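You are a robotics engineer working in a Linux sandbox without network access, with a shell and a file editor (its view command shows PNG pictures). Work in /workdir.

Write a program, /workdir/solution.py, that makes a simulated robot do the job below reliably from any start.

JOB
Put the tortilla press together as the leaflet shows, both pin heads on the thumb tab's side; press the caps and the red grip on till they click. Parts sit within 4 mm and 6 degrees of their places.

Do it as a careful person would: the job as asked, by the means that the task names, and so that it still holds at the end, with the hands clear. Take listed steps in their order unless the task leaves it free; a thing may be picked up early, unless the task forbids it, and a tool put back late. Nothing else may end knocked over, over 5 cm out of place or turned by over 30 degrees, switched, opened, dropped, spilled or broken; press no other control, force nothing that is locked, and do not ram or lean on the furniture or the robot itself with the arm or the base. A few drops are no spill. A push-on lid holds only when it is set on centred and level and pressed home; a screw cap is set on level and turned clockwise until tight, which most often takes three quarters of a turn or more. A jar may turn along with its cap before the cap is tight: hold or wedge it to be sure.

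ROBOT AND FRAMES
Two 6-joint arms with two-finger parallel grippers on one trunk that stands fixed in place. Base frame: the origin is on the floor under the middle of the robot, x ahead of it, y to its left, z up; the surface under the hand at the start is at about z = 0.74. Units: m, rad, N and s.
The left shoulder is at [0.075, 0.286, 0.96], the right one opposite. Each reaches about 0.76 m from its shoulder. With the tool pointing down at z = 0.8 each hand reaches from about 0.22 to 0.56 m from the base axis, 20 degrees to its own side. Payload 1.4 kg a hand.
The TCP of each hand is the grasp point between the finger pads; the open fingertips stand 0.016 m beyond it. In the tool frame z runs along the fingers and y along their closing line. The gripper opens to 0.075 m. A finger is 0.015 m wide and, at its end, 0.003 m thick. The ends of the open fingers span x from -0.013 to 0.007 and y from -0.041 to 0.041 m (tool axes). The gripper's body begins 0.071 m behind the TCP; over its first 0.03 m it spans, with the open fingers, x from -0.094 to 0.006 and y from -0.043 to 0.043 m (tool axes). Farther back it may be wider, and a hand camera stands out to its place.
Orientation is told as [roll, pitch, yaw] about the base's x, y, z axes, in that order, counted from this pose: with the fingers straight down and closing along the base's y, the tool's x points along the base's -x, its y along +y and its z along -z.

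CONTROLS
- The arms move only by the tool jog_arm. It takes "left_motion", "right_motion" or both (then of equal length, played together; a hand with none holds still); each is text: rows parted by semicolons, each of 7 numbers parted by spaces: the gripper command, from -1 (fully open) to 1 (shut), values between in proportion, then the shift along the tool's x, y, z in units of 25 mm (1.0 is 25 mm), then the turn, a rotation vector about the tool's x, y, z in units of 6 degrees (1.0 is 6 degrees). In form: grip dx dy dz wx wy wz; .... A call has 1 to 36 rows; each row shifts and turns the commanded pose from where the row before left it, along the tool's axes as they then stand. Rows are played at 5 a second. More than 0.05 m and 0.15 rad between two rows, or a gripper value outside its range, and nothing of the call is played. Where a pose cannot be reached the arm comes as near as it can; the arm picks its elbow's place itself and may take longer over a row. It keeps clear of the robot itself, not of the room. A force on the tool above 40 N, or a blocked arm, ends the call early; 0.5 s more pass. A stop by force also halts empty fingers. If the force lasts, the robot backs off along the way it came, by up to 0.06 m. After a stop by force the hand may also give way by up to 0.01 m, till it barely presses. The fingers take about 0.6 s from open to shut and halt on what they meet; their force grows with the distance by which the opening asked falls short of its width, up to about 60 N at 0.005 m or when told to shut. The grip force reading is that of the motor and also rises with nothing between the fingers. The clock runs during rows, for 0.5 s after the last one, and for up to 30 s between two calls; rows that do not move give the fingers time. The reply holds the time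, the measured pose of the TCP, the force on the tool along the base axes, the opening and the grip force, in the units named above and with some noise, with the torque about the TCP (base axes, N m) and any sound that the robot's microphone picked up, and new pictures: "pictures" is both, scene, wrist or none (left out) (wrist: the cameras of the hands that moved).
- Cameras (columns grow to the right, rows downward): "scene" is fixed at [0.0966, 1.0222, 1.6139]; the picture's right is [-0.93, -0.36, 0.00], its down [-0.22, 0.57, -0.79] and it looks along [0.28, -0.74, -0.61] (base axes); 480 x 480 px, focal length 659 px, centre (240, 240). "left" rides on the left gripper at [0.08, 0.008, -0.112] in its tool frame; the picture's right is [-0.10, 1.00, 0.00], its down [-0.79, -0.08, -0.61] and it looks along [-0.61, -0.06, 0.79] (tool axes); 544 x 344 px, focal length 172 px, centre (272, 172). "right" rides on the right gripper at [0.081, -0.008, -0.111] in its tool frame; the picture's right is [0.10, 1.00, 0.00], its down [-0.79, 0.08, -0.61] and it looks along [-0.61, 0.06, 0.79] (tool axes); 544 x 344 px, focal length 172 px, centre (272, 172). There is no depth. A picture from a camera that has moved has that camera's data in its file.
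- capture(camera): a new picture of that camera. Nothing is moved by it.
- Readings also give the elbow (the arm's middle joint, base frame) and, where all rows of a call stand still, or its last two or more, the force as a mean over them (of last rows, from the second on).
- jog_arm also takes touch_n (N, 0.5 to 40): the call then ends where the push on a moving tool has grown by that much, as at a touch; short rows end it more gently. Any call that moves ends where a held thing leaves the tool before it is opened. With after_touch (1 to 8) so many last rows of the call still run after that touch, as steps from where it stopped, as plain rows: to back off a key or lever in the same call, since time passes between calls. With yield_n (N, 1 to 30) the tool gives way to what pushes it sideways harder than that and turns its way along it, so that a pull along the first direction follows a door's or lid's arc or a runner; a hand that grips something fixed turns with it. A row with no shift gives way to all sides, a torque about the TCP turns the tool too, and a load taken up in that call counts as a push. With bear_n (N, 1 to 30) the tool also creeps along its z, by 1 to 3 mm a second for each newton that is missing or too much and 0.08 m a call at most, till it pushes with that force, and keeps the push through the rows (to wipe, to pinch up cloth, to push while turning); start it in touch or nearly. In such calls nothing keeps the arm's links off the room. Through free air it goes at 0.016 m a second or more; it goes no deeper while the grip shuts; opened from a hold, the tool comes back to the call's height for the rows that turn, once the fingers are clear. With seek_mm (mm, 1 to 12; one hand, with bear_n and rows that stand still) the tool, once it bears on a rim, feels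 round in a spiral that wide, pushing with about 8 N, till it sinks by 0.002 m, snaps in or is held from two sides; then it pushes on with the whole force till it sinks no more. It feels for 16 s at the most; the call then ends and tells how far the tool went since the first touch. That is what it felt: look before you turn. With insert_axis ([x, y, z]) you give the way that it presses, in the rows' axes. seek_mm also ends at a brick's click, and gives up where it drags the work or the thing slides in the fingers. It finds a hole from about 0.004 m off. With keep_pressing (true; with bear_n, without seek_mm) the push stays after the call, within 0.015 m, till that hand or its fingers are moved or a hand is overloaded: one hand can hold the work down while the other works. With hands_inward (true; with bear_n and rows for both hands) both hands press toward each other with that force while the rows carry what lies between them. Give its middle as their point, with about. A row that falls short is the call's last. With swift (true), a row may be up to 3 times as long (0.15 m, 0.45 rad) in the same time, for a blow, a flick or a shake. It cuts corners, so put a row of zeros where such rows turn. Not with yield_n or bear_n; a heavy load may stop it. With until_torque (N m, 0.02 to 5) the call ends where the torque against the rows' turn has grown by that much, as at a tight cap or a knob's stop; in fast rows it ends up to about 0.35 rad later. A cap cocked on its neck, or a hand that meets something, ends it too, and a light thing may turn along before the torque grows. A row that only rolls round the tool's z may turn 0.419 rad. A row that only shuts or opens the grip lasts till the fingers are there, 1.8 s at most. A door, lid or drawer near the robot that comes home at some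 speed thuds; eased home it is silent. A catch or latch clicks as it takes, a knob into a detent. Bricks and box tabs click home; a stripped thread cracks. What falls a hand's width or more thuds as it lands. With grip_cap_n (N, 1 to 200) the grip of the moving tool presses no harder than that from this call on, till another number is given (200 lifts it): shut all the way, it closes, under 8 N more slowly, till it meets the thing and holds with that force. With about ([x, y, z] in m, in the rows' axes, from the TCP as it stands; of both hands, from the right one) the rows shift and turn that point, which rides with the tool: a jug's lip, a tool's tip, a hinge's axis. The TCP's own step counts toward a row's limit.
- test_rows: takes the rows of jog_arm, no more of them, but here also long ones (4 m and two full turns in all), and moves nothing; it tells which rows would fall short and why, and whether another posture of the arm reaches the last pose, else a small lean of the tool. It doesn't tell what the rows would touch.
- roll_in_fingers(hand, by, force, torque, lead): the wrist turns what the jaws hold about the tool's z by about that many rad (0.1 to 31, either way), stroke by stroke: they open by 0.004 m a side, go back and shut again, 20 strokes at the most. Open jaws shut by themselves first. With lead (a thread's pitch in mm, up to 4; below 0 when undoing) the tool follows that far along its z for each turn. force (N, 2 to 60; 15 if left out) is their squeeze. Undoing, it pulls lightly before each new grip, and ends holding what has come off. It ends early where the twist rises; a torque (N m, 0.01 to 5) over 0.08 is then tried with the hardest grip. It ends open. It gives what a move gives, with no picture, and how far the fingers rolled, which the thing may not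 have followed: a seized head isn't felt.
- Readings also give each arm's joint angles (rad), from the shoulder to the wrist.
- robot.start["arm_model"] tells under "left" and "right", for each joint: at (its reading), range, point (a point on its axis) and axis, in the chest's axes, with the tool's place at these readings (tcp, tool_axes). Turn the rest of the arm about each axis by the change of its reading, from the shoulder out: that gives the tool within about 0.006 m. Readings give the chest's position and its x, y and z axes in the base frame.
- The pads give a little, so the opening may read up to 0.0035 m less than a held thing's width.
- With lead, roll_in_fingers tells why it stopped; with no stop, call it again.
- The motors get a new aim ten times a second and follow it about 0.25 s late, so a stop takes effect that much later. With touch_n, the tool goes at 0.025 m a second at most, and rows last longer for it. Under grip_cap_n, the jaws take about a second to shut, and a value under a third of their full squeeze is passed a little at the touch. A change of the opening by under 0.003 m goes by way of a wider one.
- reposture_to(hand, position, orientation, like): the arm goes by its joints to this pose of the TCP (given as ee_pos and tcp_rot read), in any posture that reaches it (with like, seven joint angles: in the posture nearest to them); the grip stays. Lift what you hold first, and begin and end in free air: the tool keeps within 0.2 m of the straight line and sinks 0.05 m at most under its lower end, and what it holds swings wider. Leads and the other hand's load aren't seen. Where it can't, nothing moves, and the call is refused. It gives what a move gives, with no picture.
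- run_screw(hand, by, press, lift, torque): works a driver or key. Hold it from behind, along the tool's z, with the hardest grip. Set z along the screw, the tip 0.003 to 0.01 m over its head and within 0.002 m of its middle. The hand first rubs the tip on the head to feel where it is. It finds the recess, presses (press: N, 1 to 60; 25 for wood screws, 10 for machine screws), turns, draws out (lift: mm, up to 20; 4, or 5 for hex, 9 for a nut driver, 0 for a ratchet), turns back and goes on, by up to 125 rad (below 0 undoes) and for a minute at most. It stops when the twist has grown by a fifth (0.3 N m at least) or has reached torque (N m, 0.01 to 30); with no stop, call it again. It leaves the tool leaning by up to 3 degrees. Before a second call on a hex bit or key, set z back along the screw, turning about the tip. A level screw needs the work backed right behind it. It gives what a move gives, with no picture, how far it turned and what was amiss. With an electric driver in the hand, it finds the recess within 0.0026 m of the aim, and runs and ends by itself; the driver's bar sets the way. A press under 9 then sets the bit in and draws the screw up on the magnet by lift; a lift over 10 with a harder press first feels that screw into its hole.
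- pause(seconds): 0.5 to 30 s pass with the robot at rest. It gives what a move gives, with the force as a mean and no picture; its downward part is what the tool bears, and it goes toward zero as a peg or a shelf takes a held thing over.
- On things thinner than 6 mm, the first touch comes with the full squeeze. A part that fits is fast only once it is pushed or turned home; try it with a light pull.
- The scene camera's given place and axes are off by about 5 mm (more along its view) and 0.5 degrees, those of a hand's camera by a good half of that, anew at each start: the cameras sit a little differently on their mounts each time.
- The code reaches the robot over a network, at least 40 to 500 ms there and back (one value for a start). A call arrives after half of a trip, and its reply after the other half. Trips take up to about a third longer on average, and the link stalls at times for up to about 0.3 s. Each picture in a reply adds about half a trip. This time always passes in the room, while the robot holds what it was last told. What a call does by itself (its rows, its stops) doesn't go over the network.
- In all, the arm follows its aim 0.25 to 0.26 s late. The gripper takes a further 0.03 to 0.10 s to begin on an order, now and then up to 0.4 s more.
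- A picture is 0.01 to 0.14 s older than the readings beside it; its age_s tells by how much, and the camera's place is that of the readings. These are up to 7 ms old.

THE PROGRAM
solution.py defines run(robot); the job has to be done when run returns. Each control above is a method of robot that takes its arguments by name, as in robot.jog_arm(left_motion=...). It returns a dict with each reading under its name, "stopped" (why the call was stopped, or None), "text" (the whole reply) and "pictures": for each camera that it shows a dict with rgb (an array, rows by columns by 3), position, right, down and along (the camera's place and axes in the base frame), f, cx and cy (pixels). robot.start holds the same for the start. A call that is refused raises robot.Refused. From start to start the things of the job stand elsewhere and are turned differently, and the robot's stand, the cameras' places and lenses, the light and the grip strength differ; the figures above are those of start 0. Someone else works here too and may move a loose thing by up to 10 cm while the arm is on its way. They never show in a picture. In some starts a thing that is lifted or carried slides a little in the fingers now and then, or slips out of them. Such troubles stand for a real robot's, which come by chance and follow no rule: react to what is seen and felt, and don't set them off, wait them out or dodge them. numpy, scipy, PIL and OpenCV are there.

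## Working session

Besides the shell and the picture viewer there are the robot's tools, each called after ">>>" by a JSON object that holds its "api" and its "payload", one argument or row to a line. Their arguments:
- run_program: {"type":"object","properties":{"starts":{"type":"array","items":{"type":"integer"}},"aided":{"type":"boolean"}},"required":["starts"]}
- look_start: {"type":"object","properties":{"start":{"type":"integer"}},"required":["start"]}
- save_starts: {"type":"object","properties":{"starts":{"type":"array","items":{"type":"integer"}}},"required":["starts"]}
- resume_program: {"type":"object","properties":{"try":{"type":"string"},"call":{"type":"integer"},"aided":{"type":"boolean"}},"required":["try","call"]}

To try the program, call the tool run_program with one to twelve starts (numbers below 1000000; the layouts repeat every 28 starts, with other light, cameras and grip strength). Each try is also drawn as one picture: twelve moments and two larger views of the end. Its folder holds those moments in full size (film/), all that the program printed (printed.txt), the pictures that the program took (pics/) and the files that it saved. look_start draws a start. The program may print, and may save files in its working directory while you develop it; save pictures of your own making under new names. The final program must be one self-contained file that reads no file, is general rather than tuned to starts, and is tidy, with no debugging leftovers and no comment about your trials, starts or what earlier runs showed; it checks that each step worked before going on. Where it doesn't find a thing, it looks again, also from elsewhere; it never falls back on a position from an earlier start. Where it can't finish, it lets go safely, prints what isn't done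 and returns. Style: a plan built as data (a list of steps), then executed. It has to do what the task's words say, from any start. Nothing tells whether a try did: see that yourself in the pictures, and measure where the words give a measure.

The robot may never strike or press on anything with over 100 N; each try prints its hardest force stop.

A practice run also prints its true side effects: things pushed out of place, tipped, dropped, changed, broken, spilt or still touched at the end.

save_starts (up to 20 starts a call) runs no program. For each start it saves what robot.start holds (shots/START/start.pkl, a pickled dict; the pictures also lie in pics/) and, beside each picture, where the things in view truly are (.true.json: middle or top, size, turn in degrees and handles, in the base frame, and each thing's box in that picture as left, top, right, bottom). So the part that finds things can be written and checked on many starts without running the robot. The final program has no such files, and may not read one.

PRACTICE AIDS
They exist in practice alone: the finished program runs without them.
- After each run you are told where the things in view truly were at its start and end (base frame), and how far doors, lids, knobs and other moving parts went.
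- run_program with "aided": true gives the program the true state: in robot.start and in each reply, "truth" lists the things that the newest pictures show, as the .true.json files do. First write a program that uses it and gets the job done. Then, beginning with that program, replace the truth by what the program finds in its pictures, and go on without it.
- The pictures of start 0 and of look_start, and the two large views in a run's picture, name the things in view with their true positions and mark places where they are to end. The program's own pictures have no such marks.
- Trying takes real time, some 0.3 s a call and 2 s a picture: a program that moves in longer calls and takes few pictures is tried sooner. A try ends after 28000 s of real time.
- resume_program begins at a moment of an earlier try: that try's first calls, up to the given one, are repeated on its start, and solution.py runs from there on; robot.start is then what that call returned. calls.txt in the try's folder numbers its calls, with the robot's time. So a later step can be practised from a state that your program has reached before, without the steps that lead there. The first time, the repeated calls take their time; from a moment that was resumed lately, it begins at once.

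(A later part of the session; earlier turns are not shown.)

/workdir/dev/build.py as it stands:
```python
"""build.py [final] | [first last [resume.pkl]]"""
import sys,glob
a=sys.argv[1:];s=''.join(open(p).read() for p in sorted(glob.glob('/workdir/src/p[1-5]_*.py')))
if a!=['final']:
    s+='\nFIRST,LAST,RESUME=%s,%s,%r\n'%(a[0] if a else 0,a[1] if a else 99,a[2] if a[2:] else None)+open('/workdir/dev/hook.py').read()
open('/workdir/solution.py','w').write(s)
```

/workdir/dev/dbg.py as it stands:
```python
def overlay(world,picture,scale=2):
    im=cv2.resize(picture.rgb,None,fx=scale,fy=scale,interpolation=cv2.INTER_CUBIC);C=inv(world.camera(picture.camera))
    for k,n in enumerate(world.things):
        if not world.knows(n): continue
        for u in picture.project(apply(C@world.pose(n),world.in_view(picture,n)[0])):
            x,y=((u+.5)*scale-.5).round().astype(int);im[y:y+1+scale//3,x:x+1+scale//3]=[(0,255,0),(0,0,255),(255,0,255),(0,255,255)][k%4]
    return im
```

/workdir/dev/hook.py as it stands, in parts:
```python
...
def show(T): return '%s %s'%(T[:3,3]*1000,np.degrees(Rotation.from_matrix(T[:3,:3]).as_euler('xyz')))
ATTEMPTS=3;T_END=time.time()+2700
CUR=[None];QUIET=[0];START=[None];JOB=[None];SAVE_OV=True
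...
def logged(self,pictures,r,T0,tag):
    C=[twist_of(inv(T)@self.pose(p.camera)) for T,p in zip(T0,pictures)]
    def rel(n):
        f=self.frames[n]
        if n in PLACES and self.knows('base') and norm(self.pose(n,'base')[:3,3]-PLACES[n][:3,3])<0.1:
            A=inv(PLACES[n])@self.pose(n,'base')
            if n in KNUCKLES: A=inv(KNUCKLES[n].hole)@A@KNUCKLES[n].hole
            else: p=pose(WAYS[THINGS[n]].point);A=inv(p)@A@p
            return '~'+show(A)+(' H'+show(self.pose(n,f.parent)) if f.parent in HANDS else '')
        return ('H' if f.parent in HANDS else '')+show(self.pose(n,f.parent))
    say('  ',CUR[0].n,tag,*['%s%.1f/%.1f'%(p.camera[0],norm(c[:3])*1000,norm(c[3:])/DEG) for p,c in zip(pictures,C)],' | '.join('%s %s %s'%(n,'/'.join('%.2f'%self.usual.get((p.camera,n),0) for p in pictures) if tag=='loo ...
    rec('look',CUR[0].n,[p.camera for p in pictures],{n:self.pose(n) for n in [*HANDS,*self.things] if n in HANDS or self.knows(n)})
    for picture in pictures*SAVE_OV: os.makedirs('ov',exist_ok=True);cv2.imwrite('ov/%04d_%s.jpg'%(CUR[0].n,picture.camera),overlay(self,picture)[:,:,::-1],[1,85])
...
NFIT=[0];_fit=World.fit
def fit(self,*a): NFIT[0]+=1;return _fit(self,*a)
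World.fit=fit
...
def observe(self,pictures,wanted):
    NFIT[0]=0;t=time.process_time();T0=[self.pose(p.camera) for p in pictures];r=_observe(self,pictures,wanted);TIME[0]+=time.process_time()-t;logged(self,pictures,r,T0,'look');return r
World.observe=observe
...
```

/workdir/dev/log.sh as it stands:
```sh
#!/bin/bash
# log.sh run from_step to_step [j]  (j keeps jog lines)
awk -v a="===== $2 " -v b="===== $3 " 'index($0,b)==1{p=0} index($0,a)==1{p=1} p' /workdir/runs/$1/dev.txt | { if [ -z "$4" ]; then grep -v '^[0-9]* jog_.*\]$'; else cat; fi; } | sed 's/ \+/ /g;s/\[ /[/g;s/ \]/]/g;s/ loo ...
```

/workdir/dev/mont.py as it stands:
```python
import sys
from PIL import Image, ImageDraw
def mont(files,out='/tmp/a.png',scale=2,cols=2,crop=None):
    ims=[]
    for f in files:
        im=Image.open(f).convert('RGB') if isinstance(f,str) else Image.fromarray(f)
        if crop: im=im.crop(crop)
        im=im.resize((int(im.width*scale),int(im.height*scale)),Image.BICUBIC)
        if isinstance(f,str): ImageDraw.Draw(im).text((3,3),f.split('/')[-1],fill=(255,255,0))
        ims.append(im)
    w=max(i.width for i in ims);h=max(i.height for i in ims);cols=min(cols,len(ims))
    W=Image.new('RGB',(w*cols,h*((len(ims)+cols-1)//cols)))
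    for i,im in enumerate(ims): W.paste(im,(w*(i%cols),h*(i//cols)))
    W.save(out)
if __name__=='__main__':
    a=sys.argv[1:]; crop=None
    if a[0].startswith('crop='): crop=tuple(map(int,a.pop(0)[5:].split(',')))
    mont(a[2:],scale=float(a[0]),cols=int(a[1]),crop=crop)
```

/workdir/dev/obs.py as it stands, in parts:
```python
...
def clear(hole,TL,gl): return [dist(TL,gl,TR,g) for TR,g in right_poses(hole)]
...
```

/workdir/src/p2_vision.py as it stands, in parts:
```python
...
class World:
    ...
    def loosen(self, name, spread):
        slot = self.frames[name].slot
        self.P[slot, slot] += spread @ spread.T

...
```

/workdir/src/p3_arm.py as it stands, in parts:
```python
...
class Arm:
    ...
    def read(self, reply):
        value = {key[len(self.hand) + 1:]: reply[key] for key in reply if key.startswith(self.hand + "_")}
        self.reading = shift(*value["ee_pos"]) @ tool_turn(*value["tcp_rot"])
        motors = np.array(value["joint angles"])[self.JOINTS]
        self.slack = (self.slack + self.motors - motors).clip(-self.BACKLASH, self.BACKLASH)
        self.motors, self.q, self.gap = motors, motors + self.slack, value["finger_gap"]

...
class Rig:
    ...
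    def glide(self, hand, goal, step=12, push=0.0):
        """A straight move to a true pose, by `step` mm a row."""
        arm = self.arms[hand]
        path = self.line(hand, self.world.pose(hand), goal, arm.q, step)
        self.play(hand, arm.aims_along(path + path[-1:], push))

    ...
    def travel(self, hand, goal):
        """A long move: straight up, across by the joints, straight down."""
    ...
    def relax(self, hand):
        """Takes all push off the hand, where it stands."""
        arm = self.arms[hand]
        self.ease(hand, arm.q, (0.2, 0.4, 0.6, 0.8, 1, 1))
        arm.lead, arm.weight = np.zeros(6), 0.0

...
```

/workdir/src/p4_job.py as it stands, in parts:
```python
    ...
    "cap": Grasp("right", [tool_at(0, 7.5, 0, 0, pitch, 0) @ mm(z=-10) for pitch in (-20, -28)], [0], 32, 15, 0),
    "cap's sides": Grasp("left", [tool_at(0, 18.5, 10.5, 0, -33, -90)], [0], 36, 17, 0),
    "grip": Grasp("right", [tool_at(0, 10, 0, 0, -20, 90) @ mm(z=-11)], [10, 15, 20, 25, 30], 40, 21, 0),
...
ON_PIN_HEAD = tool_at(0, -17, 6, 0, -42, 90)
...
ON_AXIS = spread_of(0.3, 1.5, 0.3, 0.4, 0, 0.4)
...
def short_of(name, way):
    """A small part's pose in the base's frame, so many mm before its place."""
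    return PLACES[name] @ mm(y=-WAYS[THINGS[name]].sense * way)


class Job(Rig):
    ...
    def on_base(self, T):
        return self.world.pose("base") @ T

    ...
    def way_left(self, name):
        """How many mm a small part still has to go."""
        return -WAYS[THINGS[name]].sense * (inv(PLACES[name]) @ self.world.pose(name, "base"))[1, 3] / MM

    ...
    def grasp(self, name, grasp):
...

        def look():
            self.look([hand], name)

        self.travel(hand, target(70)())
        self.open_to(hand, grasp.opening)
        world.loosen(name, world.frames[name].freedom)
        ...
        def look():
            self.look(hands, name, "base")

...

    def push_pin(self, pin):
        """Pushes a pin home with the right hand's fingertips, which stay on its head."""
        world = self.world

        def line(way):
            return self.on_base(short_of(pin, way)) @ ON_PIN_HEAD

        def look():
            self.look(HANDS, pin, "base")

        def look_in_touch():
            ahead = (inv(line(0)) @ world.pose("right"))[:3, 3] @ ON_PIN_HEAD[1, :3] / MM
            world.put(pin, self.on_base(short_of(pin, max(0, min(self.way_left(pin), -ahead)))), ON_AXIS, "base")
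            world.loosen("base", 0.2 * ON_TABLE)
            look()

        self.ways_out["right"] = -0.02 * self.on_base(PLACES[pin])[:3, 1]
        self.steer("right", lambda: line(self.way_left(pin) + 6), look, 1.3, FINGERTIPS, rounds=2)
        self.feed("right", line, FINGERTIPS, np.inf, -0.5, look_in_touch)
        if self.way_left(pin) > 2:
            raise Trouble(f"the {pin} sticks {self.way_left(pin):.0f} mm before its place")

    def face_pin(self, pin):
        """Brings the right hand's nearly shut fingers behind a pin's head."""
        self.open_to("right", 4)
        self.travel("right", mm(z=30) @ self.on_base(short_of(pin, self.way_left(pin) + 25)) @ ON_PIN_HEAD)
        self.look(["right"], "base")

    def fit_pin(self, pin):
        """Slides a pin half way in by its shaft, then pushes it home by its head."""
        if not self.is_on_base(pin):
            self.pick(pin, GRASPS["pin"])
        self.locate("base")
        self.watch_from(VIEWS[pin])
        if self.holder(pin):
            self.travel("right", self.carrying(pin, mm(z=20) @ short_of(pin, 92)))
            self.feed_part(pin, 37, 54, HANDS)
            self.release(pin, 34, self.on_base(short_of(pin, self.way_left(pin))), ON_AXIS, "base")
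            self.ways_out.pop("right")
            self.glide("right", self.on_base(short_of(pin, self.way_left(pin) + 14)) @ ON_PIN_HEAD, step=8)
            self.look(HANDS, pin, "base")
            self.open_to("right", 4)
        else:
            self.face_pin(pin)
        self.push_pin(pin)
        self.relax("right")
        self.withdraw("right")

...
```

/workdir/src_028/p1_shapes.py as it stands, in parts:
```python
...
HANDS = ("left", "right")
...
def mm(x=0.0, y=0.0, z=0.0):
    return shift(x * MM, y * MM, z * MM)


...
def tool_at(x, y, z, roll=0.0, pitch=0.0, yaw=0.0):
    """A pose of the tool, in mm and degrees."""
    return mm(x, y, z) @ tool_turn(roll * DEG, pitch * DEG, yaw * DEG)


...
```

```bash
cd /workdir && for s in 0 3 4; do echo "######## $s"; dev/log.sh 030_start$s 4 5 j | head -120; grep "== saved" runs/030_start$s/dev.txt; done; ls runs/030_start0 runs/030_start0/film
```

```text
######## 0
===== 4 press the far cap on
> hand_over far cap
> park left
208 jog_ l p[312.1 433.7 936.6] gap 0.0 F[4.0, 1.0, 1.4]
209 repo l p[311.8 433.5 935.9] gap 0.0 F[1.1, -1.2, 0.7]
210 jog_ l p[311.7 433.5 935.7] gap 0.0 F[1.7, -0.6, 0.5]
> grasp far cap
211 jog_ r p[547.8 -221.1 836.3] gap 3.7 F[0.4, -0.4, 2.5]
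212 jog_ r p[548.1 -222 835.7] gap 32.2 F[-0.4, -0.1, 1.8]
 213 r2.6/0.4 far cap 0.92 [549.4 -229 756.8] [0 0 1.5] x1
> steer right 3.5
214 jog_ r p[550.8 -222.2 788.5] gap 32.2 F[-0.9, -0.4, 2.4]
 215 r1.3/0.1 far cap 0.86 [549.6 -228.9 756.9] [0 0 1.6] x1
< steer 2.0
> steer right 1.7
216 jog_ r p[550.4 -222.4 764.4] gap 32.2 F[-0.4, 0.0, 4.8]
 217 r0.8/0.2 far cap 0.89 [549.6 -229 756.9] [0 0 1.5] x1
< steer 1.1
218 jog_ r p[551 -222.4 764.2] gap 15.0 F[-1.2, 0.3, 3.5]
219 jog_ r p[551.4 -221.5 765.1] gap 15.0 F[-1.2, -0.4, 1.0]
 220 r0.0/0.0 far cap 0.70 H[-0.1 -7.5 10.7] [-180 -19.7 -180] x3
221 jog_ r p[549.2 -221.1 818.1] gap 15.0 F[-0.4, 0.1, -2.6]
 222 r0.0/0.0 far cap 0.81 H[0.5 -7.5 10.5] [-180 -19.7 -180] x1
223 jog_ r p[374.7 54.2 849.8] gap 15.0 F[-0.6, 0.5, 2.1]
 224 r2.6/0.7 far cap 0.95 H[-0.2 -7.6 10.4] [-180 -19.7 -180] | B 0.71 358.9 -1.6 0.3 x2
> steer right 2
225 jog_ r p[382.4 51.8 800.5] gap 15.0 F[0.4, -0.1, 1.4]
 226 r2.9/0.4 far cap 0.88 ~[-72.4 13.3 18.7] [-0.2 -0.3 -0.3] H[-0.3 -7.5 10.5] [-180 -19.7 -180] | B 0.85 358.9 -1.4 0.4 x1
 trim 1 calls 3.4 -> 1.4 [2.3, 2.7, 1.3]
 228 r1.6/0.2 far cap 0.95 ~[-73.8 13.5 16.8] [-0.1 0.3 0] H[-0.2 -7.6 10.5] [-180 -19.7 -180] | B 0.89 359 -1.3 0.4 x1
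 trim 5 calls 2.6 -> 1.2 [0.9, 1.2, -1.0]
 234 r0.3/0.1 far cap 0.89 ~[-76.5 15.2 18.5] [0.1 0.2 0] H[-0.3 -7.5 10.5] [-180 -19.7 -180] | B 0.80 359 -1.3 0.4 x1
< steer 1.3
235 jog_ r p[381.6 56.3 797.8] gap 15.0 F[0.1, 0.6, 2.7]
 236 r0.7/0.1 far cap 0.93 ~[-73.3 18.4 15.4] [1 -0.7 0] H[-0.3 -7.6 10.5] [-180 -19.7 -180] | B 0.81 359 -1.3 0.3 x1
> release far cap 32
237 jog_ r p[381.1 57.3 798.1] gap 15.0 F[1.4, 1.2, -0.2]
238 jog_ r p[380.8 57.5 798.1] gap 32.2 F[2.1, 1.3, 0.1]
> withdraw right
239 jog_ r p[379.7 55.2 876.3] gap 32.2 F[-0.1, 0.1, -2.6]
 240 r2.8/0.7 far cap 0.97 ~[-79.7 17.9 6.3] [0 0 -1.7] | B 0.80 362.4 -1.4 0.6 x2
> park right
241 jog_ r p[305.1 -431.6 937.4] gap 32.2 F[3.9, -2.9, 1.3]
242 repo r p[303.3 -429.9 933.8] gap 32.2 F[1.8, -1.1, 1.7]
243 jog_ r p[303.3 -429.8 933.7] gap 32.2 F[1.4, -0.7, 1.4]
> grasp far cap
244 jog_ l p[378.6 61.4 856.7] gap 0.0 F[-0.1, -0.9, 2.0]
245 jog_ l p[379.3 60.5 856.9] gap 36.0 F[1.0, -0.4, 2.2]
 246 l4.7/0.3 far cap 0.98 ~[-80.5 17.5 6.3] [0 0 -1.2] x1
> steer left 3.5
247 jog_ l p[380.2 58.8 810.5] gap 36.0 F[0.3, 0.8, 2.2]
 248 l1.5/0.3 far cap 0.98 ~[-80.4 17.3 6.3] [0 0 -1.1] x1
 trim 1 calls 4.0 -> 2.9 [3.8, -0.2, -1.1]
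 250 l0.1/0.0 far cap 0.98 ~[-80.4 17.3 6.3] [0 0 -1.2] x1
< steer 2.9
> steer left 1.7
251 jog_ l p[377.4 58 790.2] gap 36.0 F[-0.7, -0.7, 3.2]
 252 l0.7/0.1 far cap 0.97 ~[-80.4 17.4 6.3] [0 0 -1.2] x1
 trim 7 calls 3.1 -> 2.7 [-1.1, 3.1, 13.4]
 260 l1.1/0.0 far cap 0.98 ~[-80.4 17.4 6.3] [0 0 -1.1] x1
 trim 7 calls 2.6 -> 3.5 [-0.6, 1.1, 12.6]
 268 l0.5/0.0 far cap 0.98 ~[-80.4 17.4 6.3] [0 0 -1] x1
< steer 2.4
269 jog_ l p[372.4 57.5 788.7] gap 16.3 F[-1.1, 1.3, 10.8]
270 jog_ l p[372.2 56 790.6] gap 16.3 F[-1.7, 1.6, 3.7]
 271 l0.0/0.0 far cap 0.94 ~[-87.5 14.7 8.3] [-0.2 1.9 -1.6] H[-9 0 20.4] [-145.8 0 90] x1
272 jog_ l p[370.7 56.5 847.5] gap 16.3 F[-0.8, 0.3, -3.6]
 273 l0.0/0.0 far cap 0.94 H[-9.1 -0.1 20.8] [-144.8 0 90] x1
274 jog_ l p[459.5 85.6 801.9] gap 16.3 F[-1.1, -0.6, 2.7]
 275 l4.6/1.0 far cap 0.98 ~[-0.8 38.4 16.9] [1.2 0.1 1.3] H[-9.2 -0.1 20.9] [-144.5 0 90] | B 0.73 361.5 -1.1 0.4 x2
276 jog_ r p[301.9 -429.4 932] gap 4.7 F[1.0, 0.4, 0.5]
277 jog_ r p[460.7 -83.3 804.5] gap 4.7 F[-0.1, 0.3, 2.3]
 278 r1.8/1.1 base 0.82 [361 -0.7 740.6] [0.1 0 0.2] x1
> push_pin far pin
> steer right 1.3
279 jog_ r p[461.1 -65.9 775.9] gap 4.7 F[0.6, -0.1, 2.1]
 281 l0.5/0.2 r1.3/0.2 far pin 0.55/0.68 ~[-0.1 -0.5 0] [0 0 0] | B 0.76/0.86 361 -0.7 0.3 x1
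!! 281 press the far cap on: the far pin does not show where it was
> recover
> withdraw left
282 jog_ l p[460.1 85.2 880.1] gap 16.3 F[-0.8, 0.6, -2.1]
283 jog_ r p[461.8 -67.1 776] gap 4.7 F[-1.4, -0.7, -0.2]
> withdraw right
284 jog_ r p[462.2 -88.4 772.5] gap 4.7 F[4.5, 1.6, -2.2]
285 jog_ r p[462.8 -88.6 882.5] gap 4.7 F[-0.3, 0.9, -2.5]
286 jog_ l p[460.8 86.2 805.5] gap 16.3 F[-0.3, -0.4, 2.4]
 287 l0.3/0.0 far cap 0.95 ~[-0.2 38.7 20.9] [0.8 0 0] H[-9.2 -0.1 21] [-144.1 0 90] | B 0.74 361 -0.7 0.3 x1
288 jog_ r p[462.6 -88.6 883.2] gap 4.7 F[-0.7, 1.1, -1.9]
289 jog_ r p[457.1 -82.1 807.4] gap 4.7 F[0.6, -0.5, 2.4]
 290 r1.1/0.3 base 0.81 [361.1 -0.7 740.6] [0.1 0 0.3] x1
> push_pin far pin
> steer right 1.3
291 jog_ r p[457.2 -64.1 774.1] gap 4.7 F[-4.7, -1.9, 0.8]
 293 l0.4/0.1 r1.2/0.3 far pin 0.55/0.68 ~[-0.1 -0.5 0] [0 0 0] | B 0.75/0.87 361.1 -0.6 0.3 x1
!! 293 press the far cap on: the far pin does not show where it was
> recover
> withdraw left
294 jog_ l p[463.5 85.5 881.7] gap 16.3 F[-1.0, 0.1, -3.1]
295 jog_ r p[458.9 -64.3 775.3] gap 4.7 F[-0.2, 0.4, -0.5]
> withdraw right
296 jog_ r p[458.5 -85.2 772.7] gap 4.7 F[3.8, 2.1, -2.4]
297 jog_ r p[457.8 -86.6 881.1] gap 4.7 F[-0.9, -0.2, -2.6]
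298 jog_ l p[459 87.5 802.4] gap 16.4 F[1.0, 0.9, 1.5]
 299 l0.4/0.1 far cap 0.95 ~[-1.9 40 18.4] [0.3 0.2 -0.1] H[-9.2 -0.2 21.1] [-143.8 0 90] | B 0.76 361.1 -0.6 0.3 x1
300 jog_ r p[457.9 -86.5 881.9] gap 4.7 F[-1.2, 0.2, -2.5]
301 jog_ r p[458.5 -82.3 807.8] gap 4.7 F[0.5, -1.4, 2.0]
 302 r0.7/0.3 base 0.82 [361.1 -0.6 740.6] [0.1 0 0.3] x1
> push_pin far pin
> steer right 1.3
303 jog_ r p[459 -61.7 776.8] gap 4.7 F[0.3, -0.9, 1.1]
 305 l0.3/0.2 r0.6/0.3 far pin 0.55/0.68 ~[-0.2 -0.4 0.1] [0 0 0.1] | B 0.77/0.88 361.2 -0.5 0.3 x1
!! 305 press the far cap on: the far pin does not show where it was
!! 305 Not done 4
== saved 1 call 7
== saved 2 call 28
== saved 3 call 103
== saved 4 call 207
######## 3
===== 4 press the far cap on
> hand_over far cap
> park left
202 jog_ l p[318.2 433.6 941.6] gap 0.1 F[1.5, -1.2, -2.2]
203 repo l p[318 433.3 940.3] gap 0.1 F[-1.1, -0.9, 0.3]
204 jog_ l p[318 433.1 939.6] gap 0.1 F[-0.5, -1.3, 0.3]
> grasp far cap
205 jog_ r p[556.5 -58.2 850.4] gap 3.7 F[4.9, 1.9, 1.7]
206 jog_ r p[556.8 -57.7 848.7] gap 32.6 F[4.2, 1.6, 1.0]
 207 r6.8/0.3 far cap 0.91 [554.7 -65.3 757] [0 0 0.6] x1
> steer right 3.5
208 jog_ r p[550.6 -60.7 783.5] gap 32.6 F[2.0, 1.3, 1.9]
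 209 r1.6/0.3 far cap 0.92 [554.8 -65.5 757] [0 0 0.2] x1
 trim 3 calls 9.4 -> 3.1 [-0.3, 0.0, -3.0]
 213 r2.2/0.3 far cap 0.91 [554.9 -65.6 757] [0 0 0.3] x1
 trim 2 calls 5.2 -> 2.5 [3.2, 1.5, -1.3]
 216 r1.6/0.2 far cap 0.93 [555 -65.5 757] [0 0 0.3] x1
< steer 3.3
> steer right 1.7
217 jog_ r p[562.1 -59.3 783.6] gap 32.6 F[0.3, 0.6, 1.5]
 218 r1.0/0.1 far cap 0.91 [555.2 -65.4 757] [0 0 0.3] x1
 trim 5 calls 17.2 -> 1.6 [2.2, 0.0, -1.3]
 224 r1.0/0.2 far cap 0.92 [555.3 -65.4 757] [0 0 0] x1
 trim 2 calls 2.4 -> 1.1 [-2.5, -1.3, -0.7]
 227 r0.7/0.2 far cap 0.91 [555.4 -65.4 756.9] [0 0 0] x1
< steer 1.6
228 jog_ r p[555.2 -58.7 770.2] gap 15.3 F[-0.6, -1.0, 0.2]
229 jog_ r p[555.8 -59.4 770.1] gap 15.3 F[0.5, -0.1, 0.6]
 230 r0.0/0.0 far cap 0.94 H[0.9 -7.6 11.2] [180 -20.2 180] x1
231 jog_ r p[554 -61.1 822.6] gap 15.3 F[0.7, -0.3, -2.2]
 232 r0.0/0.0 far cap 0.95 H[0.6 -7.6 11.4] [180 -20.2 180] x1
233 jog_ r p[381.4 112.3 853.7] gap 15.3 F[1.9, 1.8, 1.0]
 234 r5.8/0.9 far cap 0.97 H[0.4 -7.6 11.7] [180 -20.2 180] | B 0.69 363.5 58.4 4.1 x2
> steer right 2
235 jog_ r p[385.9 109.1 801.3] gap 15.3 F[-2.3, -1.7, 1.4]
 236 r2.6/0.4 far cap 0.98 ~[-77.5 13.3 16.7] [-0.4 0.1 0.6] H[0.3 -7.7 11.9] [180 -20.2 180] | B 0.69 363.6 58.6 4.1 x1
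 trim 1 calls 2.8 -> 0.8 [-5.6, -7.4, -0.6]
 238 r0.3/0.1 far cap 0.98 ~[-75.3 14.1 17.7] [-0.1 0 0.2] H[0.2 -7.7 12.1] [180 -20.2 180] | B 0.70 363.6 58.6 4.1 x1
< steer 0.8
239 jog_ r p[389.5 113 793.4] gap 15.3 F[0.2, 0.1, 1.2]
 240 r1.5/0.4 far cap 0.96 ~[-72.7 16.5 8.8] [0.7 -0.1 -0.3] H[0.1 -7.6 12.2] [180 -20.2 180] | B 0.70 363.5 58.6 4.1 x1
> release far cap 32
241 jog_ r p[389.1 113.5 793.2] gap 15.3 F[-1.0, -2.1, -0.6]
242 jog_ r p[388.9 113.8 793.3] gap 32.2 F[-1.1, -1.5, -1.0]
> withdraw right
243 jog_ r p[387.9 110.7 872.4] gap 32.2 F[-3.7, -6.3, -2.5]
 244 r1.7/0.5 far cap 0.97 ~[-75 16.2 6.4] [0 0 -2] | B 0.75 364.7 58.9 4.1 x1
> park right
245 jog_ r p[302.3 -438.3 944.4] gap 32.2 F[4.6, -0.5, 2.2]
246 repo r p[300.9 -436.4 939.7] gap 32.2 F[0.8, -0.5, 3.8]
247 jog_ r p[300.9 -436.5 939.5] gap 32.2 F[0.4, -0.9, 2.2]
> grasp far cap
248 jog_ l p[388.7 115.5 861.6] gap 0.1 F[0.3, 0.5, 2.5]
249 jog_ l p[388.8 115.4 861.1] gap 36.1 F[0.2, -0.1, 0.8]
 250 l2.3/0.1 far cap 0.98 ~[-75.4 15.9 6.4] [0 0 -1] x1
> steer left 3.5
251 jog_ l p[388.1 112.7 815] gap 36.1 F[0.4, 0.9, 1.4]
 252 l0.7/0.1 far cap 0.98 ~[-75.4 15.7 6.4] [0 0 -0.9] x1
< steer 2.1
> steer left 1.7
253 jog_ l p[386.9 109.4 792.6] gap 36.1 F[1.0, 0.3, 2.9]
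 254 l0.1/0.0 far cap 0.99 ~[-75.4 15.7 6.4] [0 0 -0.7] x1
< steer 1.7
255 jog_ l p[386.8 108.6 791.7] gap 16.2 F[-0.1, 1.1, 2.8]
256 jog_ l p[387.6 109.4 792.5] gap 16.2 F[-0.1, 0.5, 0.7]
 257 l0.0/0.0 far cap 0.99 ~[-76.4 14.9 6.4] [0 0.5 -0.8] H[-9.4 0 18.9] [-147 0 90] x1
258 jog_ l p[387.5 110.3 849.3] gap 16.2 F[-0.5, 0.4, -3.4]
 259 l0.0/0.0 far cap 0.99 H[-9.5 0 19.1] [-146.6 0 90] x1
260 jog_ l p[462.1 142 806.9] gap 16.2 F[0.1, -0.5, 1.4]
 261 l3.7/0.7 far cap 0.99 ~[-1 36.6 22.2] [0.8 0.2 0.6] H[-9.5 0 19.1] [-146.6 0 90] | B 0.83 364.5 59 4.2 x1
262 jog_ r p[300.3 -436.2 937.4] gap 4.3 F[0.8, -1.3, 1.3]
263 jog_ r p[467.3 -22 798.3] gap 4.3 F[0.6, 1.1, 0.9]
 264 r3.2/0.7 base 0.81 [364.6 59.2 740] [0 0 4.2] x1
> push_pin far pin
> steer right 1.3
265 jog_ r p[470.3 -4 768.7] gap 4.3 F[-6.0, -3.3, 2.3]
 267 l0.2/0.1 r1.4/0.2 far pin 0.52/0.59 ~[-0.1 -0.8 -0.2] [-0.1 0 0.1] | B 0.82/0.87 364.7 59.3 4.2 x1
!! 267 press the far cap on: the far pin does not show where it was
> recover
> withdraw left
268 jog_ l p[462.8 141.7 884.8] gap 16.2 F[-0.2, -0.4, -3.5]
269 jog_ r p[471.6 -4.8 769.1] gap 4.3 F[0.1, -0.6, 0.0]
> withdraw right
270 jog_ r p[473.5 -24.9 766.1] gap 4.3 F[5.0, 3.6, -3.0]
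271 jog_ r p[472.3 -27 875.8] gap 4.3 F[-2.2, 0.4, -2.9]
272 jog_ l p[463.7 145.1 803.8] gap 16.2 F[0.9, -0.4, 3.1]
 273 l0.2/0.0 far cap 0.94 ~[0.1 39.6 19.6] [0.2 0.2 0.1] H[-9.5 0 19] [-146.7 0 90] | B 0.82 364.7 59.3 4.2 x1
274 jog_ r p[472.2 -27.1 876.7] gap 4.3 F[-0.3, 0.6, -2.4]
275 jog_ r p[473.5 -19.5 807.5] gap 4.3 F[0.5, -1.2, 1.8]
 276 r1.1/0.2 base 0.83 [364.7 59.3 740] [0 0 4.2] x1
> push_pin far pin
> steer right 1.3
277 jog_ r p[470.4 0.8 772.6] gap 4.3 F[-3.7, -2.3, 1.6]
 279 l0.2/0.1 r1.0/0.2 far pin 0.52/0.59 ~[-0.2 -0.8 -0.2] [-0.1 0 0.1] | B 0.83/0.86 364.8 59.4 4.2 x1
!! 279 press the far cap on: the far pin does not show where it was
> recover
> withdraw left
280 jog_ l p[465.3 143.9 883.6] gap 16.2 F[0.4, -0.3, -2.9]
281 jog_ r p[471.9 0 772.8] gap 4.3 F[-0.2, -0.2, 0.1]
> withdraw right
282 jog_ r p[472.8 -20.6 769.3] gap 4.3 F[6.8, 3.7, -1.7]
283 jog_ r p[472.9 -22 876.9] gap 4.3 F[-1.0, 0.1, -2.9]
284 jog_ l p[464 145.3 805.2] gap 16.2 F[-0.6, -0.5, 1.6]
 285 l0.7/0.2 far cap 0.99 ~[0.7 39.5 20.7] [0.2 -0.2 -0.3] H[-9.5 -0.1 19] [-146.7 0 90] | B 0.83 364.8 59.4 4.2 x1
286 jog_ r p[472.8 -22.2 877.6] gap 4.3 F[-1.6, 0.7, -2.6]
287 jog_ r p[472.9 -20 804.7] gap 4.3 F[0.4, 0.2, 1.6]
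 288 r1.1/0.1 base 0.82 [364.8 59.4 740] [0 0 4.2] x1
> push_pin far pin
> steer right 1.3
289 jog_ r p[469.1 -2.5 771] gap 4.3 F[-5.5, -4.0, 1.5]
 291 l0.5/0.1 r1.5/0.1 far pin 0.52/0.59 ~[-0.2 -0.7 -0.2] [-0.1 0 0.1] | B 0.83/0.85 364.9 59.4 4.2 x1
!! 291 press the far cap on: the far pin does not show where it was
!! 291 Not done 4
== saved 1 call 7
== saved 2 call 29
== saved 3 call 86
== saved 4 call 201
######## 4
===== 4 press the far cap on
> hand_over far cap
> park left
233 jog_ l p[325.2 439.5 947.8] gap 0.0 F[2.3, 0.8, 0.2]
234 repo l p[324.8 438.5 946.9] gap 0.0 F[-0.1, -0.2, 1.1]
235 jog_ l p[324.7 438.5 946.7] gap 0.0 F[0.4, -0.7, 2.3]
> grasp far cap
236 jog_ r p[542.1 -167.8 839.6] gap 3.7 F[-0.1, -0.4, 2.0]
237 jog_ r p[543.7 -167.9 839.9] gap 31.6 F[0.6, 0.6, 2.6]
 238 r3.1/0.4 far cap 0.89 [535.2 -175.5 756.9] [0 0 2.8] x1
> steer right 3.5
239 jog_ r p[545.4 -172.2 789.3] gap 31.6 F[-0.8, 0.7, 1.5]
 240 r1.4/0.3 far cap 0.88 [535.4 -175.3 757] [0 0 3.3] x1
< steer 2.3
> steer right 1.7
241 jog_ r p[543.6 -167.8 767.1] gap 31.6 F[-0.7, -0.5, 3.7]
 242 r1.4/0.3 far cap 0.91 [535.3 -175.4 757] [0 0 2.8] x1
 trim 2 calls 2.5 -> 1.5 [-5.5, -3.4, 2.2]
 245 r0.3/0.3 far cap 0.89 [535.2 -175.5 757] [-0.1 0 2.6] x1
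< steer 1.7
246 jog_ r p[545.1 -167.4 767.4] gap 15.4 F[-5.1, -2.2, 2.1]
247 jog_ r p[546 -169.2 768.2] gap 15.4 F[0.2, -0.4, 0.0]
 248 r0.0/0.0 far cap 0.92 H[-0.3 -7.5 10.6] [180 -19.9 180] x1
249 jog_ r p[543.7 -170.2 822.3] gap 15.4 F[-1.4, 0.2, -3.0]
 250 r0.0/0.0 far cap 0.81 H[0.4 -7.6 10.6] [180 -19.9 180] x1
251 jog_ r p[392.5 84.3 853.2] gap 15.4 F[1.1, 0.3, 1.2]
 252 r5.8/0.4 far cap 0.97 H[-0.3 -7.6 10.5] [-180 -19.9 180] | B 0.73 368.4 23.7 0.9 x2
> steer right 2
253 jog_ r p[396.1 81.7 804.1] gap 15.4 F[0.2, 1.2, 1.2]
 254 r1.6/0.3 far cap 0.94 ~[-76.4 13.5 17.9] [-0.3 -0.3 0] H[-0.3 -7.6 10.5] [180 -19.9 180] | B 0.67 368.3 23.8 0.9 x2
< steer 1.3
255 jog_ r p[398 82 791.7] gap 15.4 F[-0.4, 1.4, 2.5]
 256 r0.4/0.2 far cap 0.95 ~[-74.7 13.6 5.6] [0.1 0.2 0] H[-0.3 -7.6 10.5] [-180 -19.9 180] | B 0.66 368.3 23.8 0.9 x1
> release far cap 32
257 jog_ r p[398 82.5 792.2] gap 15.4 F[0.2, 0.7, 0.1]
258 jog_ r p[398 83.1 792.3] gap 32.6 F[1.6, 2.1, 0.2]
> withdraw right
259 jog_ r p[396.8 81 880.9] gap 32.6 F[-1.0, -1.7, -3.3]
 260 r3.5/0.4 far cap 0.94 ~[-80.2 11.8 6.4] [0 0 1.5] | B 0.81 371.9 25.1 1 x1
> park right
261 jog_ r p[307.1 -437.1 937.1] gap 32.6 F[3.5, -0.7, 1.9]
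262 repo r p[307.1 -437.1 935.8] gap 32.6 F[-0.8, 1.2, -0.2]
263 jog_ r p[306.8 -437.2 934.3] gap 32.6 F[-1.9, 1.6, 1.1]
> grasp far cap
264 jog_ l p[401.4 70.4 863.5] gap 0.0 F[0.1, 0.0, 1.8]
265 jog_ l p[401.8 70 863.6] gap 35.8 F[0.7, 0.7, 1.4]
 266 l5.9/0.5 far cap 0.98 ~[-82 11.9 6.4] [0 0 3.6] x1
> steer left 3.5
267 jog_ l p[395.8 70.4 823] gap 35.8 F[-0.3, 0.9, 2.6]
 268 l1.0/0.2 far cap 0.99 ~[-82 11.8 6.4] [0 0 3.7] x1
< steer 3.4
> steer left 1.7
269 jog_ l p[393.3 68.3 798.7] gap 35.8 F[0.2, 1.1, 3.8]
 270 l0.6/0.1 far cap 0.99 ~[-82.1 11.7 6.4] [0 0 3.6] x1
< steer 1.1
271 jog_ l p[390.4 67.3 798.2] gap 17.4 F[-1.2, 1.8, 5.8]
272 jog_ l p[391.3 68.8 799] gap 16.9 F[-0.8, 0.8, 1.7]
 273 l0.0/0.0 far cap 0.93 ~[-84.9 10.2 9.3] [-0.5 1.2 4.1] H[-13.2 0.1 18] [-147.2 0 90] x1
274 jog_ l p[391 69.6 856.7] gap 16.9 F[0.0, 0.2, -3.5]
 275 l0.0/0.0 far cap 0.97 H[-13.5 0.1 18.1] [-146.9 0 90] x1
276 jog_ l p[478.8 104.4 810.2] gap 16.9 F[0.1, -0.7, 2.2]
 277 l1.8/0.3 far cap 0.98 ~[1.1 39.8 22.3] [0.9 -0.3 0.3] H[-13.5 0.1 18.1] [-146.7 0 90] | B 0.84 370.8 25.2 1.1 x1
278 jog_ r p[306.8 -437.6 934] gap 4.8 F[-0.9, 0.8, 0.2]
279 jog_ r p[479.7 -58.4 804.7] gap 4.8 F[1.4, 0.3, 2.8]
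 280 r1.5/0.6 base 0.84 [370.4 25.3 740.3] [0 0 0.9] x1
> push_pin far pin
> steer right 1.3
281 jog_ r p[478 -38.7 775] gap 4.8 F[0.9, -0.1, 3.3]
 283 l1.5/0.3 r0.9/0.2 far pin 0.57/0.66 ~[-0.2 -0.5 -0.3] [-0.2 0 0.1] | B 0.84/0.89 370.5 25.3 0.9 x1
!! 283 press the far cap on: the far pin does not show where it was
> recover
> withdraw left
284 jog_ l p[480.4 105.4 885.2] gap 16.9 F[0.0, -1.0, -2.0]
285 jog_ r p[479.7 -39 775.5] gap 4.8 F[2.1, 0.0, 0.8]
> withdraw right
286 jog_ r p[478.6 -59.5 771.2] gap 4.8 F[4.8, 2.2, -2.5]
287 jog_ r p[477.2 -61.7 880.9] gap 4.8 F[0.0, 0.1, -2.4]
288 jog_ l p[478.9 105.9 809.9] gap 16.9 F[1.0, 0.2, 1.9]
 289 l0.5/0.1 far cap 0.98 ~[1.6 41.1 23.2] [0.2 -0.3 -0.3] H[-13.6 0.1 18.2] [-146.6 0 90] | B 0.82 370.4 25.3 0.9 x1
290 jog_ r p[477.1 -61.9 882] gap 4.8 F[-0.9, 0.6, -1.9]
291 jog_ r p[479.3 -55.3 808.8] gap 4.8 F[0.5, -0.9, 1.6]
 292 r0.7/0.1 base 0.82 [370.5 25.3 740.3] [0 0 0.9] x1
> push_pin far pin
> steer right 1.3
293 jog_ r p[476.6 -35.6 774.4] gap 4.8 F[-0.5, -1.2, 2.2]
 295 l0.4/0.1 r0.9/0.2 far pin 0.57/0.66 ~[-0.2 -0.5 -0.3] [-0.2 0 0.1] | B 0.82/0.88 370.5 25.4 0.9 x1
!! 295 press the far cap on: the far pin does not show where it was
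> recover
> withdraw left
296 jog_ l p[478.7 107 885.9] gap 16.9 F[-1.3, -0.2, -3.3]
297 jog_ r p[478.7 -36.2 775.2] gap 4.8 F[-0.7, 0.1, 0.3]
> withdraw right
298 jog_ r p[478.5 -55.9 771.6] gap 4.8 F[4.6, 2.4, -2.3]
299 jog_ r p[478 -58.6 880.9] gap 4.8 F[-1.1, -0.3, -2.5]
300 jog_ l p[477.6 102.5 809.1] gap 16.9 F[-0.1, -0.4, 2.3]
 301 l0.6/0.0 far cap 0.98 ~[1.2 39.5 22.3] [0.3 0.4 0.6] H[-13.6 0.1 18.2] [-146.5 0 90] | B 0.82 370.5 25.4 0.9 x1
302 jog_ r p[477.8 -58.9 881.7] gap 4.8 F[-1.0, 0.8, -2.3]
303 jog_ r p[478.2 -54.7 806.7] gap 4.8 F[1.0, -0.2, 1.7]
 304 r1.3/0.1 base 0.83 [370.5 25.3 740.3] [0 0 0.9] x1
> push_pin far pin
> steer right 1.3
305 jog_ r p[479 -36.8 778.5] gap 4.8 F[1.6, -1.0, 1.7]
 307 l0.3/0.1 r1.3/0.2 far pin 0.57/0.66 ~[-0.2 -0.5 -0.3] [-0.2 0 0.1] | B 0.83/0.87 370.5 25.3 1 x1
!! 307 press the far cap on: the far pin does not show where it was
!! 307 Not done 4
== saved 1 call 7
== saved 2 call 31
== saved 3 call 109
== saved 4 call 232
runs/030_start0:
calls.txt
dev.txt
film
film.png
ov
pics
printed.txt
rec.pkl
solution.py
state_1.pkl
state_2.pkl
state_3.pkl
state_4.pkl

runs/030_start0/film:
00_0s.png
01_28s.png
02_50s.png
03_78s.png
04_97s.png
05_123s.png
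06_153s.png
07_194s.png
08_228s.png
09_287s.png
10_337s.png
11_403s.png
```

```bash
cd /workdir && python3 dev/mont.py 1 2 runs/030_start0/ov/0281_left.jpg runs/030_start0/ov/0281_right.jpg runs/030_start0/ov/0268_left.jpg runs/030_start0/ov/0236_right.jpg; cat runs/030_start0/printed.txt | tail -30
```

```text
0 7 calls 16s (cpu 8, fits 0); 1 21 calls 44s (cpu 10, fits 1); 2 75 calls 151s (cpu 25, fits 13); 3 104 calls 278s (cpu 41, fits 25); press the far cap on: the far pin does not show where it was
press the far cap on: the far pin does not show where it was
press the far cap on: the far pin does not show where it was
Not done 4
```

View /tmp/a.png

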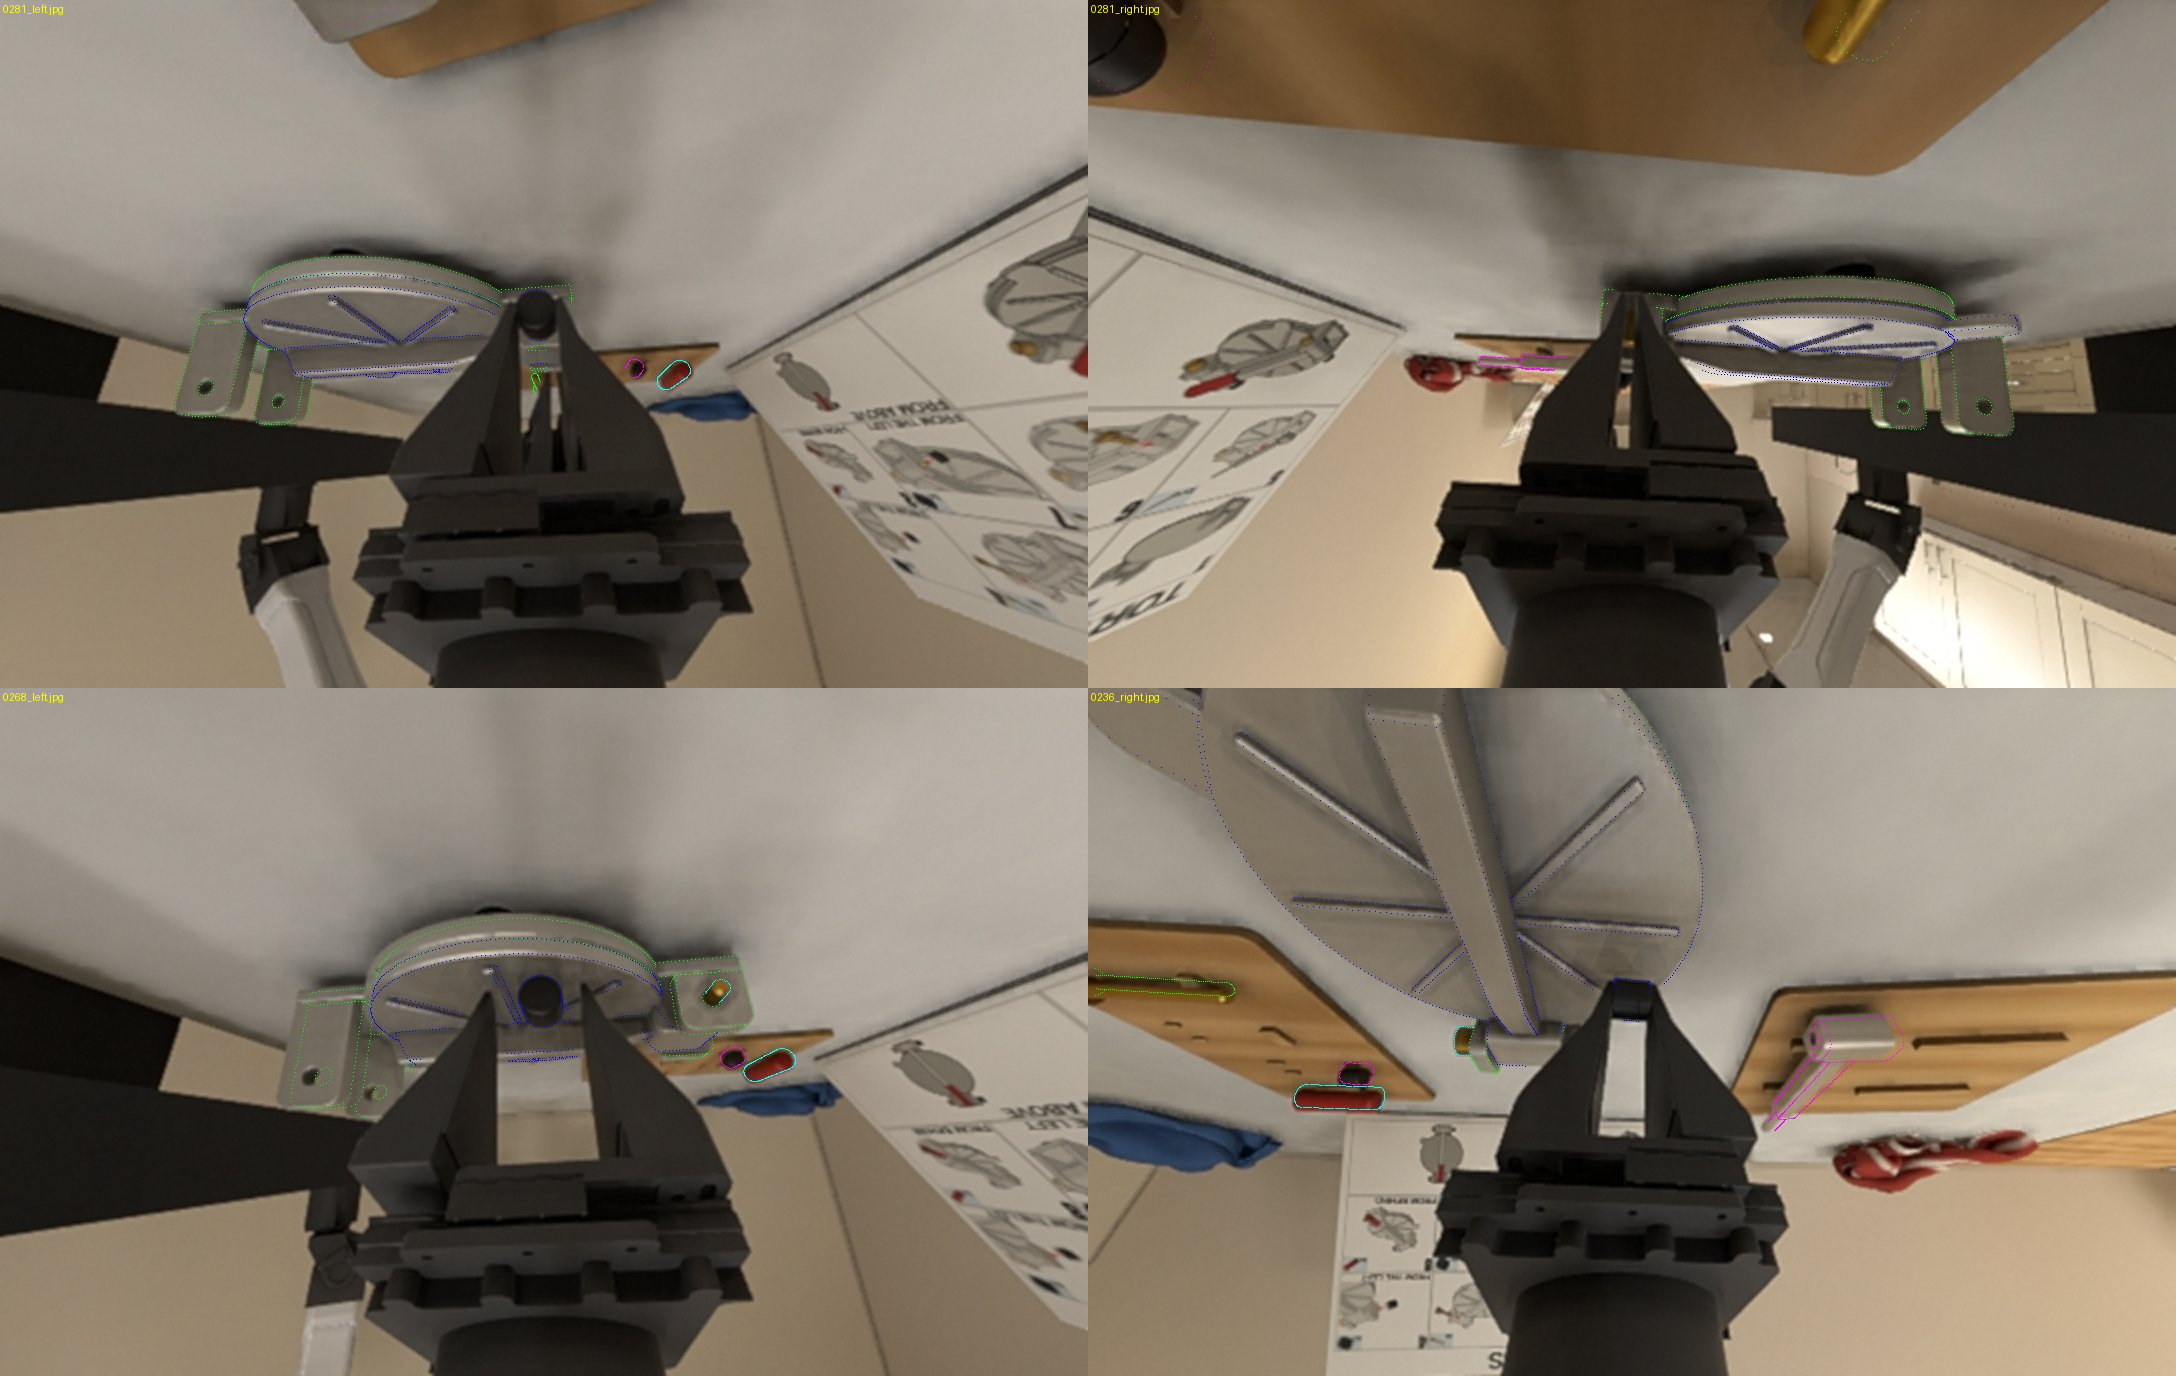

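View /workdir/runs/030_start0/film.png

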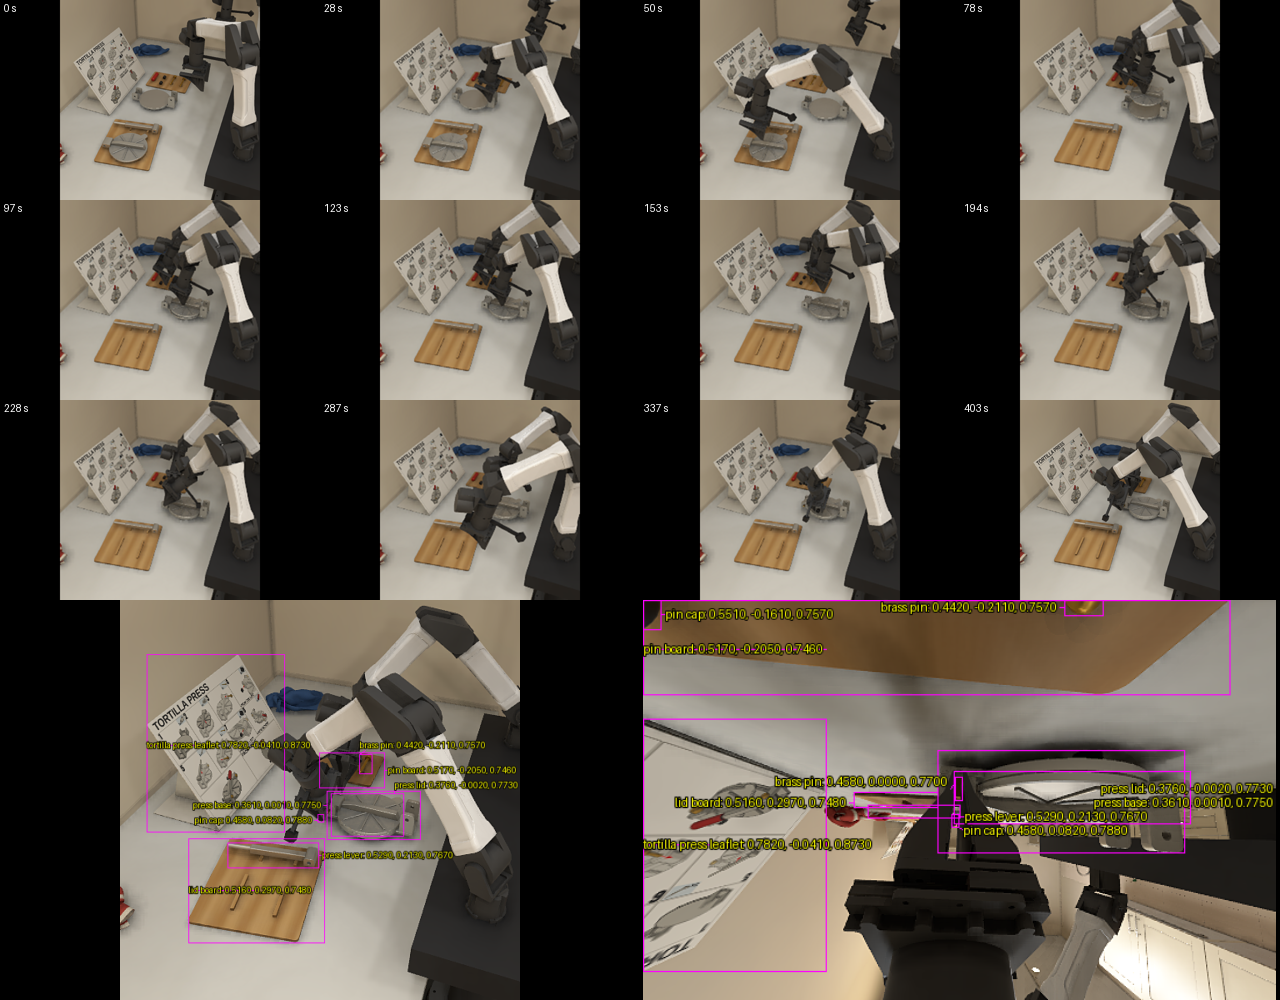

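```bash
cd /workdir && python3 - <<'E'
import re
p='src/p4_job.py';s=open(p).read()
s=s.replace('''    def push_pin(self, pin):
        """Pushes a pin home with the right hand's fingertips, which stay on its head."""''','''    def push_pin(self, pin, in_sight):
        """Pushes a pin home with the right hand's fingertips, which stay on its head."""''')
s=s.replace('''        def look():
            self.look(HANDS, pin, "base")

        def look_in_touch():
            ahead''','''        def look():
            self.look(HANDS, *[pin] * in_sight, "base")

        def look_in_touch():
            ahead''')
s=s.replace('''        self.travel("right", mm(z=30) @ self.on_base(short_of(pin, self.way_left(pin) + 25)) @ ON_PIN_HEAD)
        self.look(["right"], "base")
''','''        self.travel("right", mm(z=30) @ self.on_base(short_of(pin, self.way_left(pin) + 25)) @ ON_PIN_HEAD)
        self.world.loosen(pin, ON_AXIS)
        self.look(["right"], pin, "base")
        self.glide("right", self.on_base(short_of(pin, self.way_left(pin) + 10)) @ ON_PIN_HEAD, step=8)
        self.look(["right"], "base")
''')
s=s.replace('''        self.push_pin(pin)
        self.relax("right")''','''        self.push_pin(pin, in_sight=True)
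        self.relax("right")''')
s=s.replace('''        self.push_pin(pin)
        clicks''','''        self.push_pin(pin, in_sight=False)
        clicks''')
s=s.replace("tool_at(0, 18.5, 10.5, 0, -33, -90)","tool_at(0, 18.5, 12, 0, -33, -90)")
open(p,'w').write(s)
p='dev/hook.py';s=open(p).read()
s=s.replace("'%.2f'%self.usual.get((p.camera,n),0) for p","('%.2f'%self.usual.get((p.camera,n),0) if (p,n) in KEYS else '-') for p")
s=s.replace("def fit(self,*a): NFIT[0]+=1;return _fit(self,*a)","KEYS=set()\ndef fit(self,*a): NFIT[0]+=1;r=_fit(self,*a);KEYS.update(r);return r")
s=s.replace("NFIT[0]=0;t=time","NFIT[0]=0;KEYS.clear();t=time")
s=s.replace("ATTEMPTS=3;T_END=time.time()+2700","ATTEMPTS=3;T_END=time.time()+3300")
open(p,'w').write(s)
E
python3 dev/build.py 4 99 /workdir/runs/030_start3/state_4.pkl && python3 dev/lint.py
```

```text
unused depth_in
1536 lines; longest 135
```

```bash
cd /workdir && python3 dev/build.py
```

```text
(no output)
```

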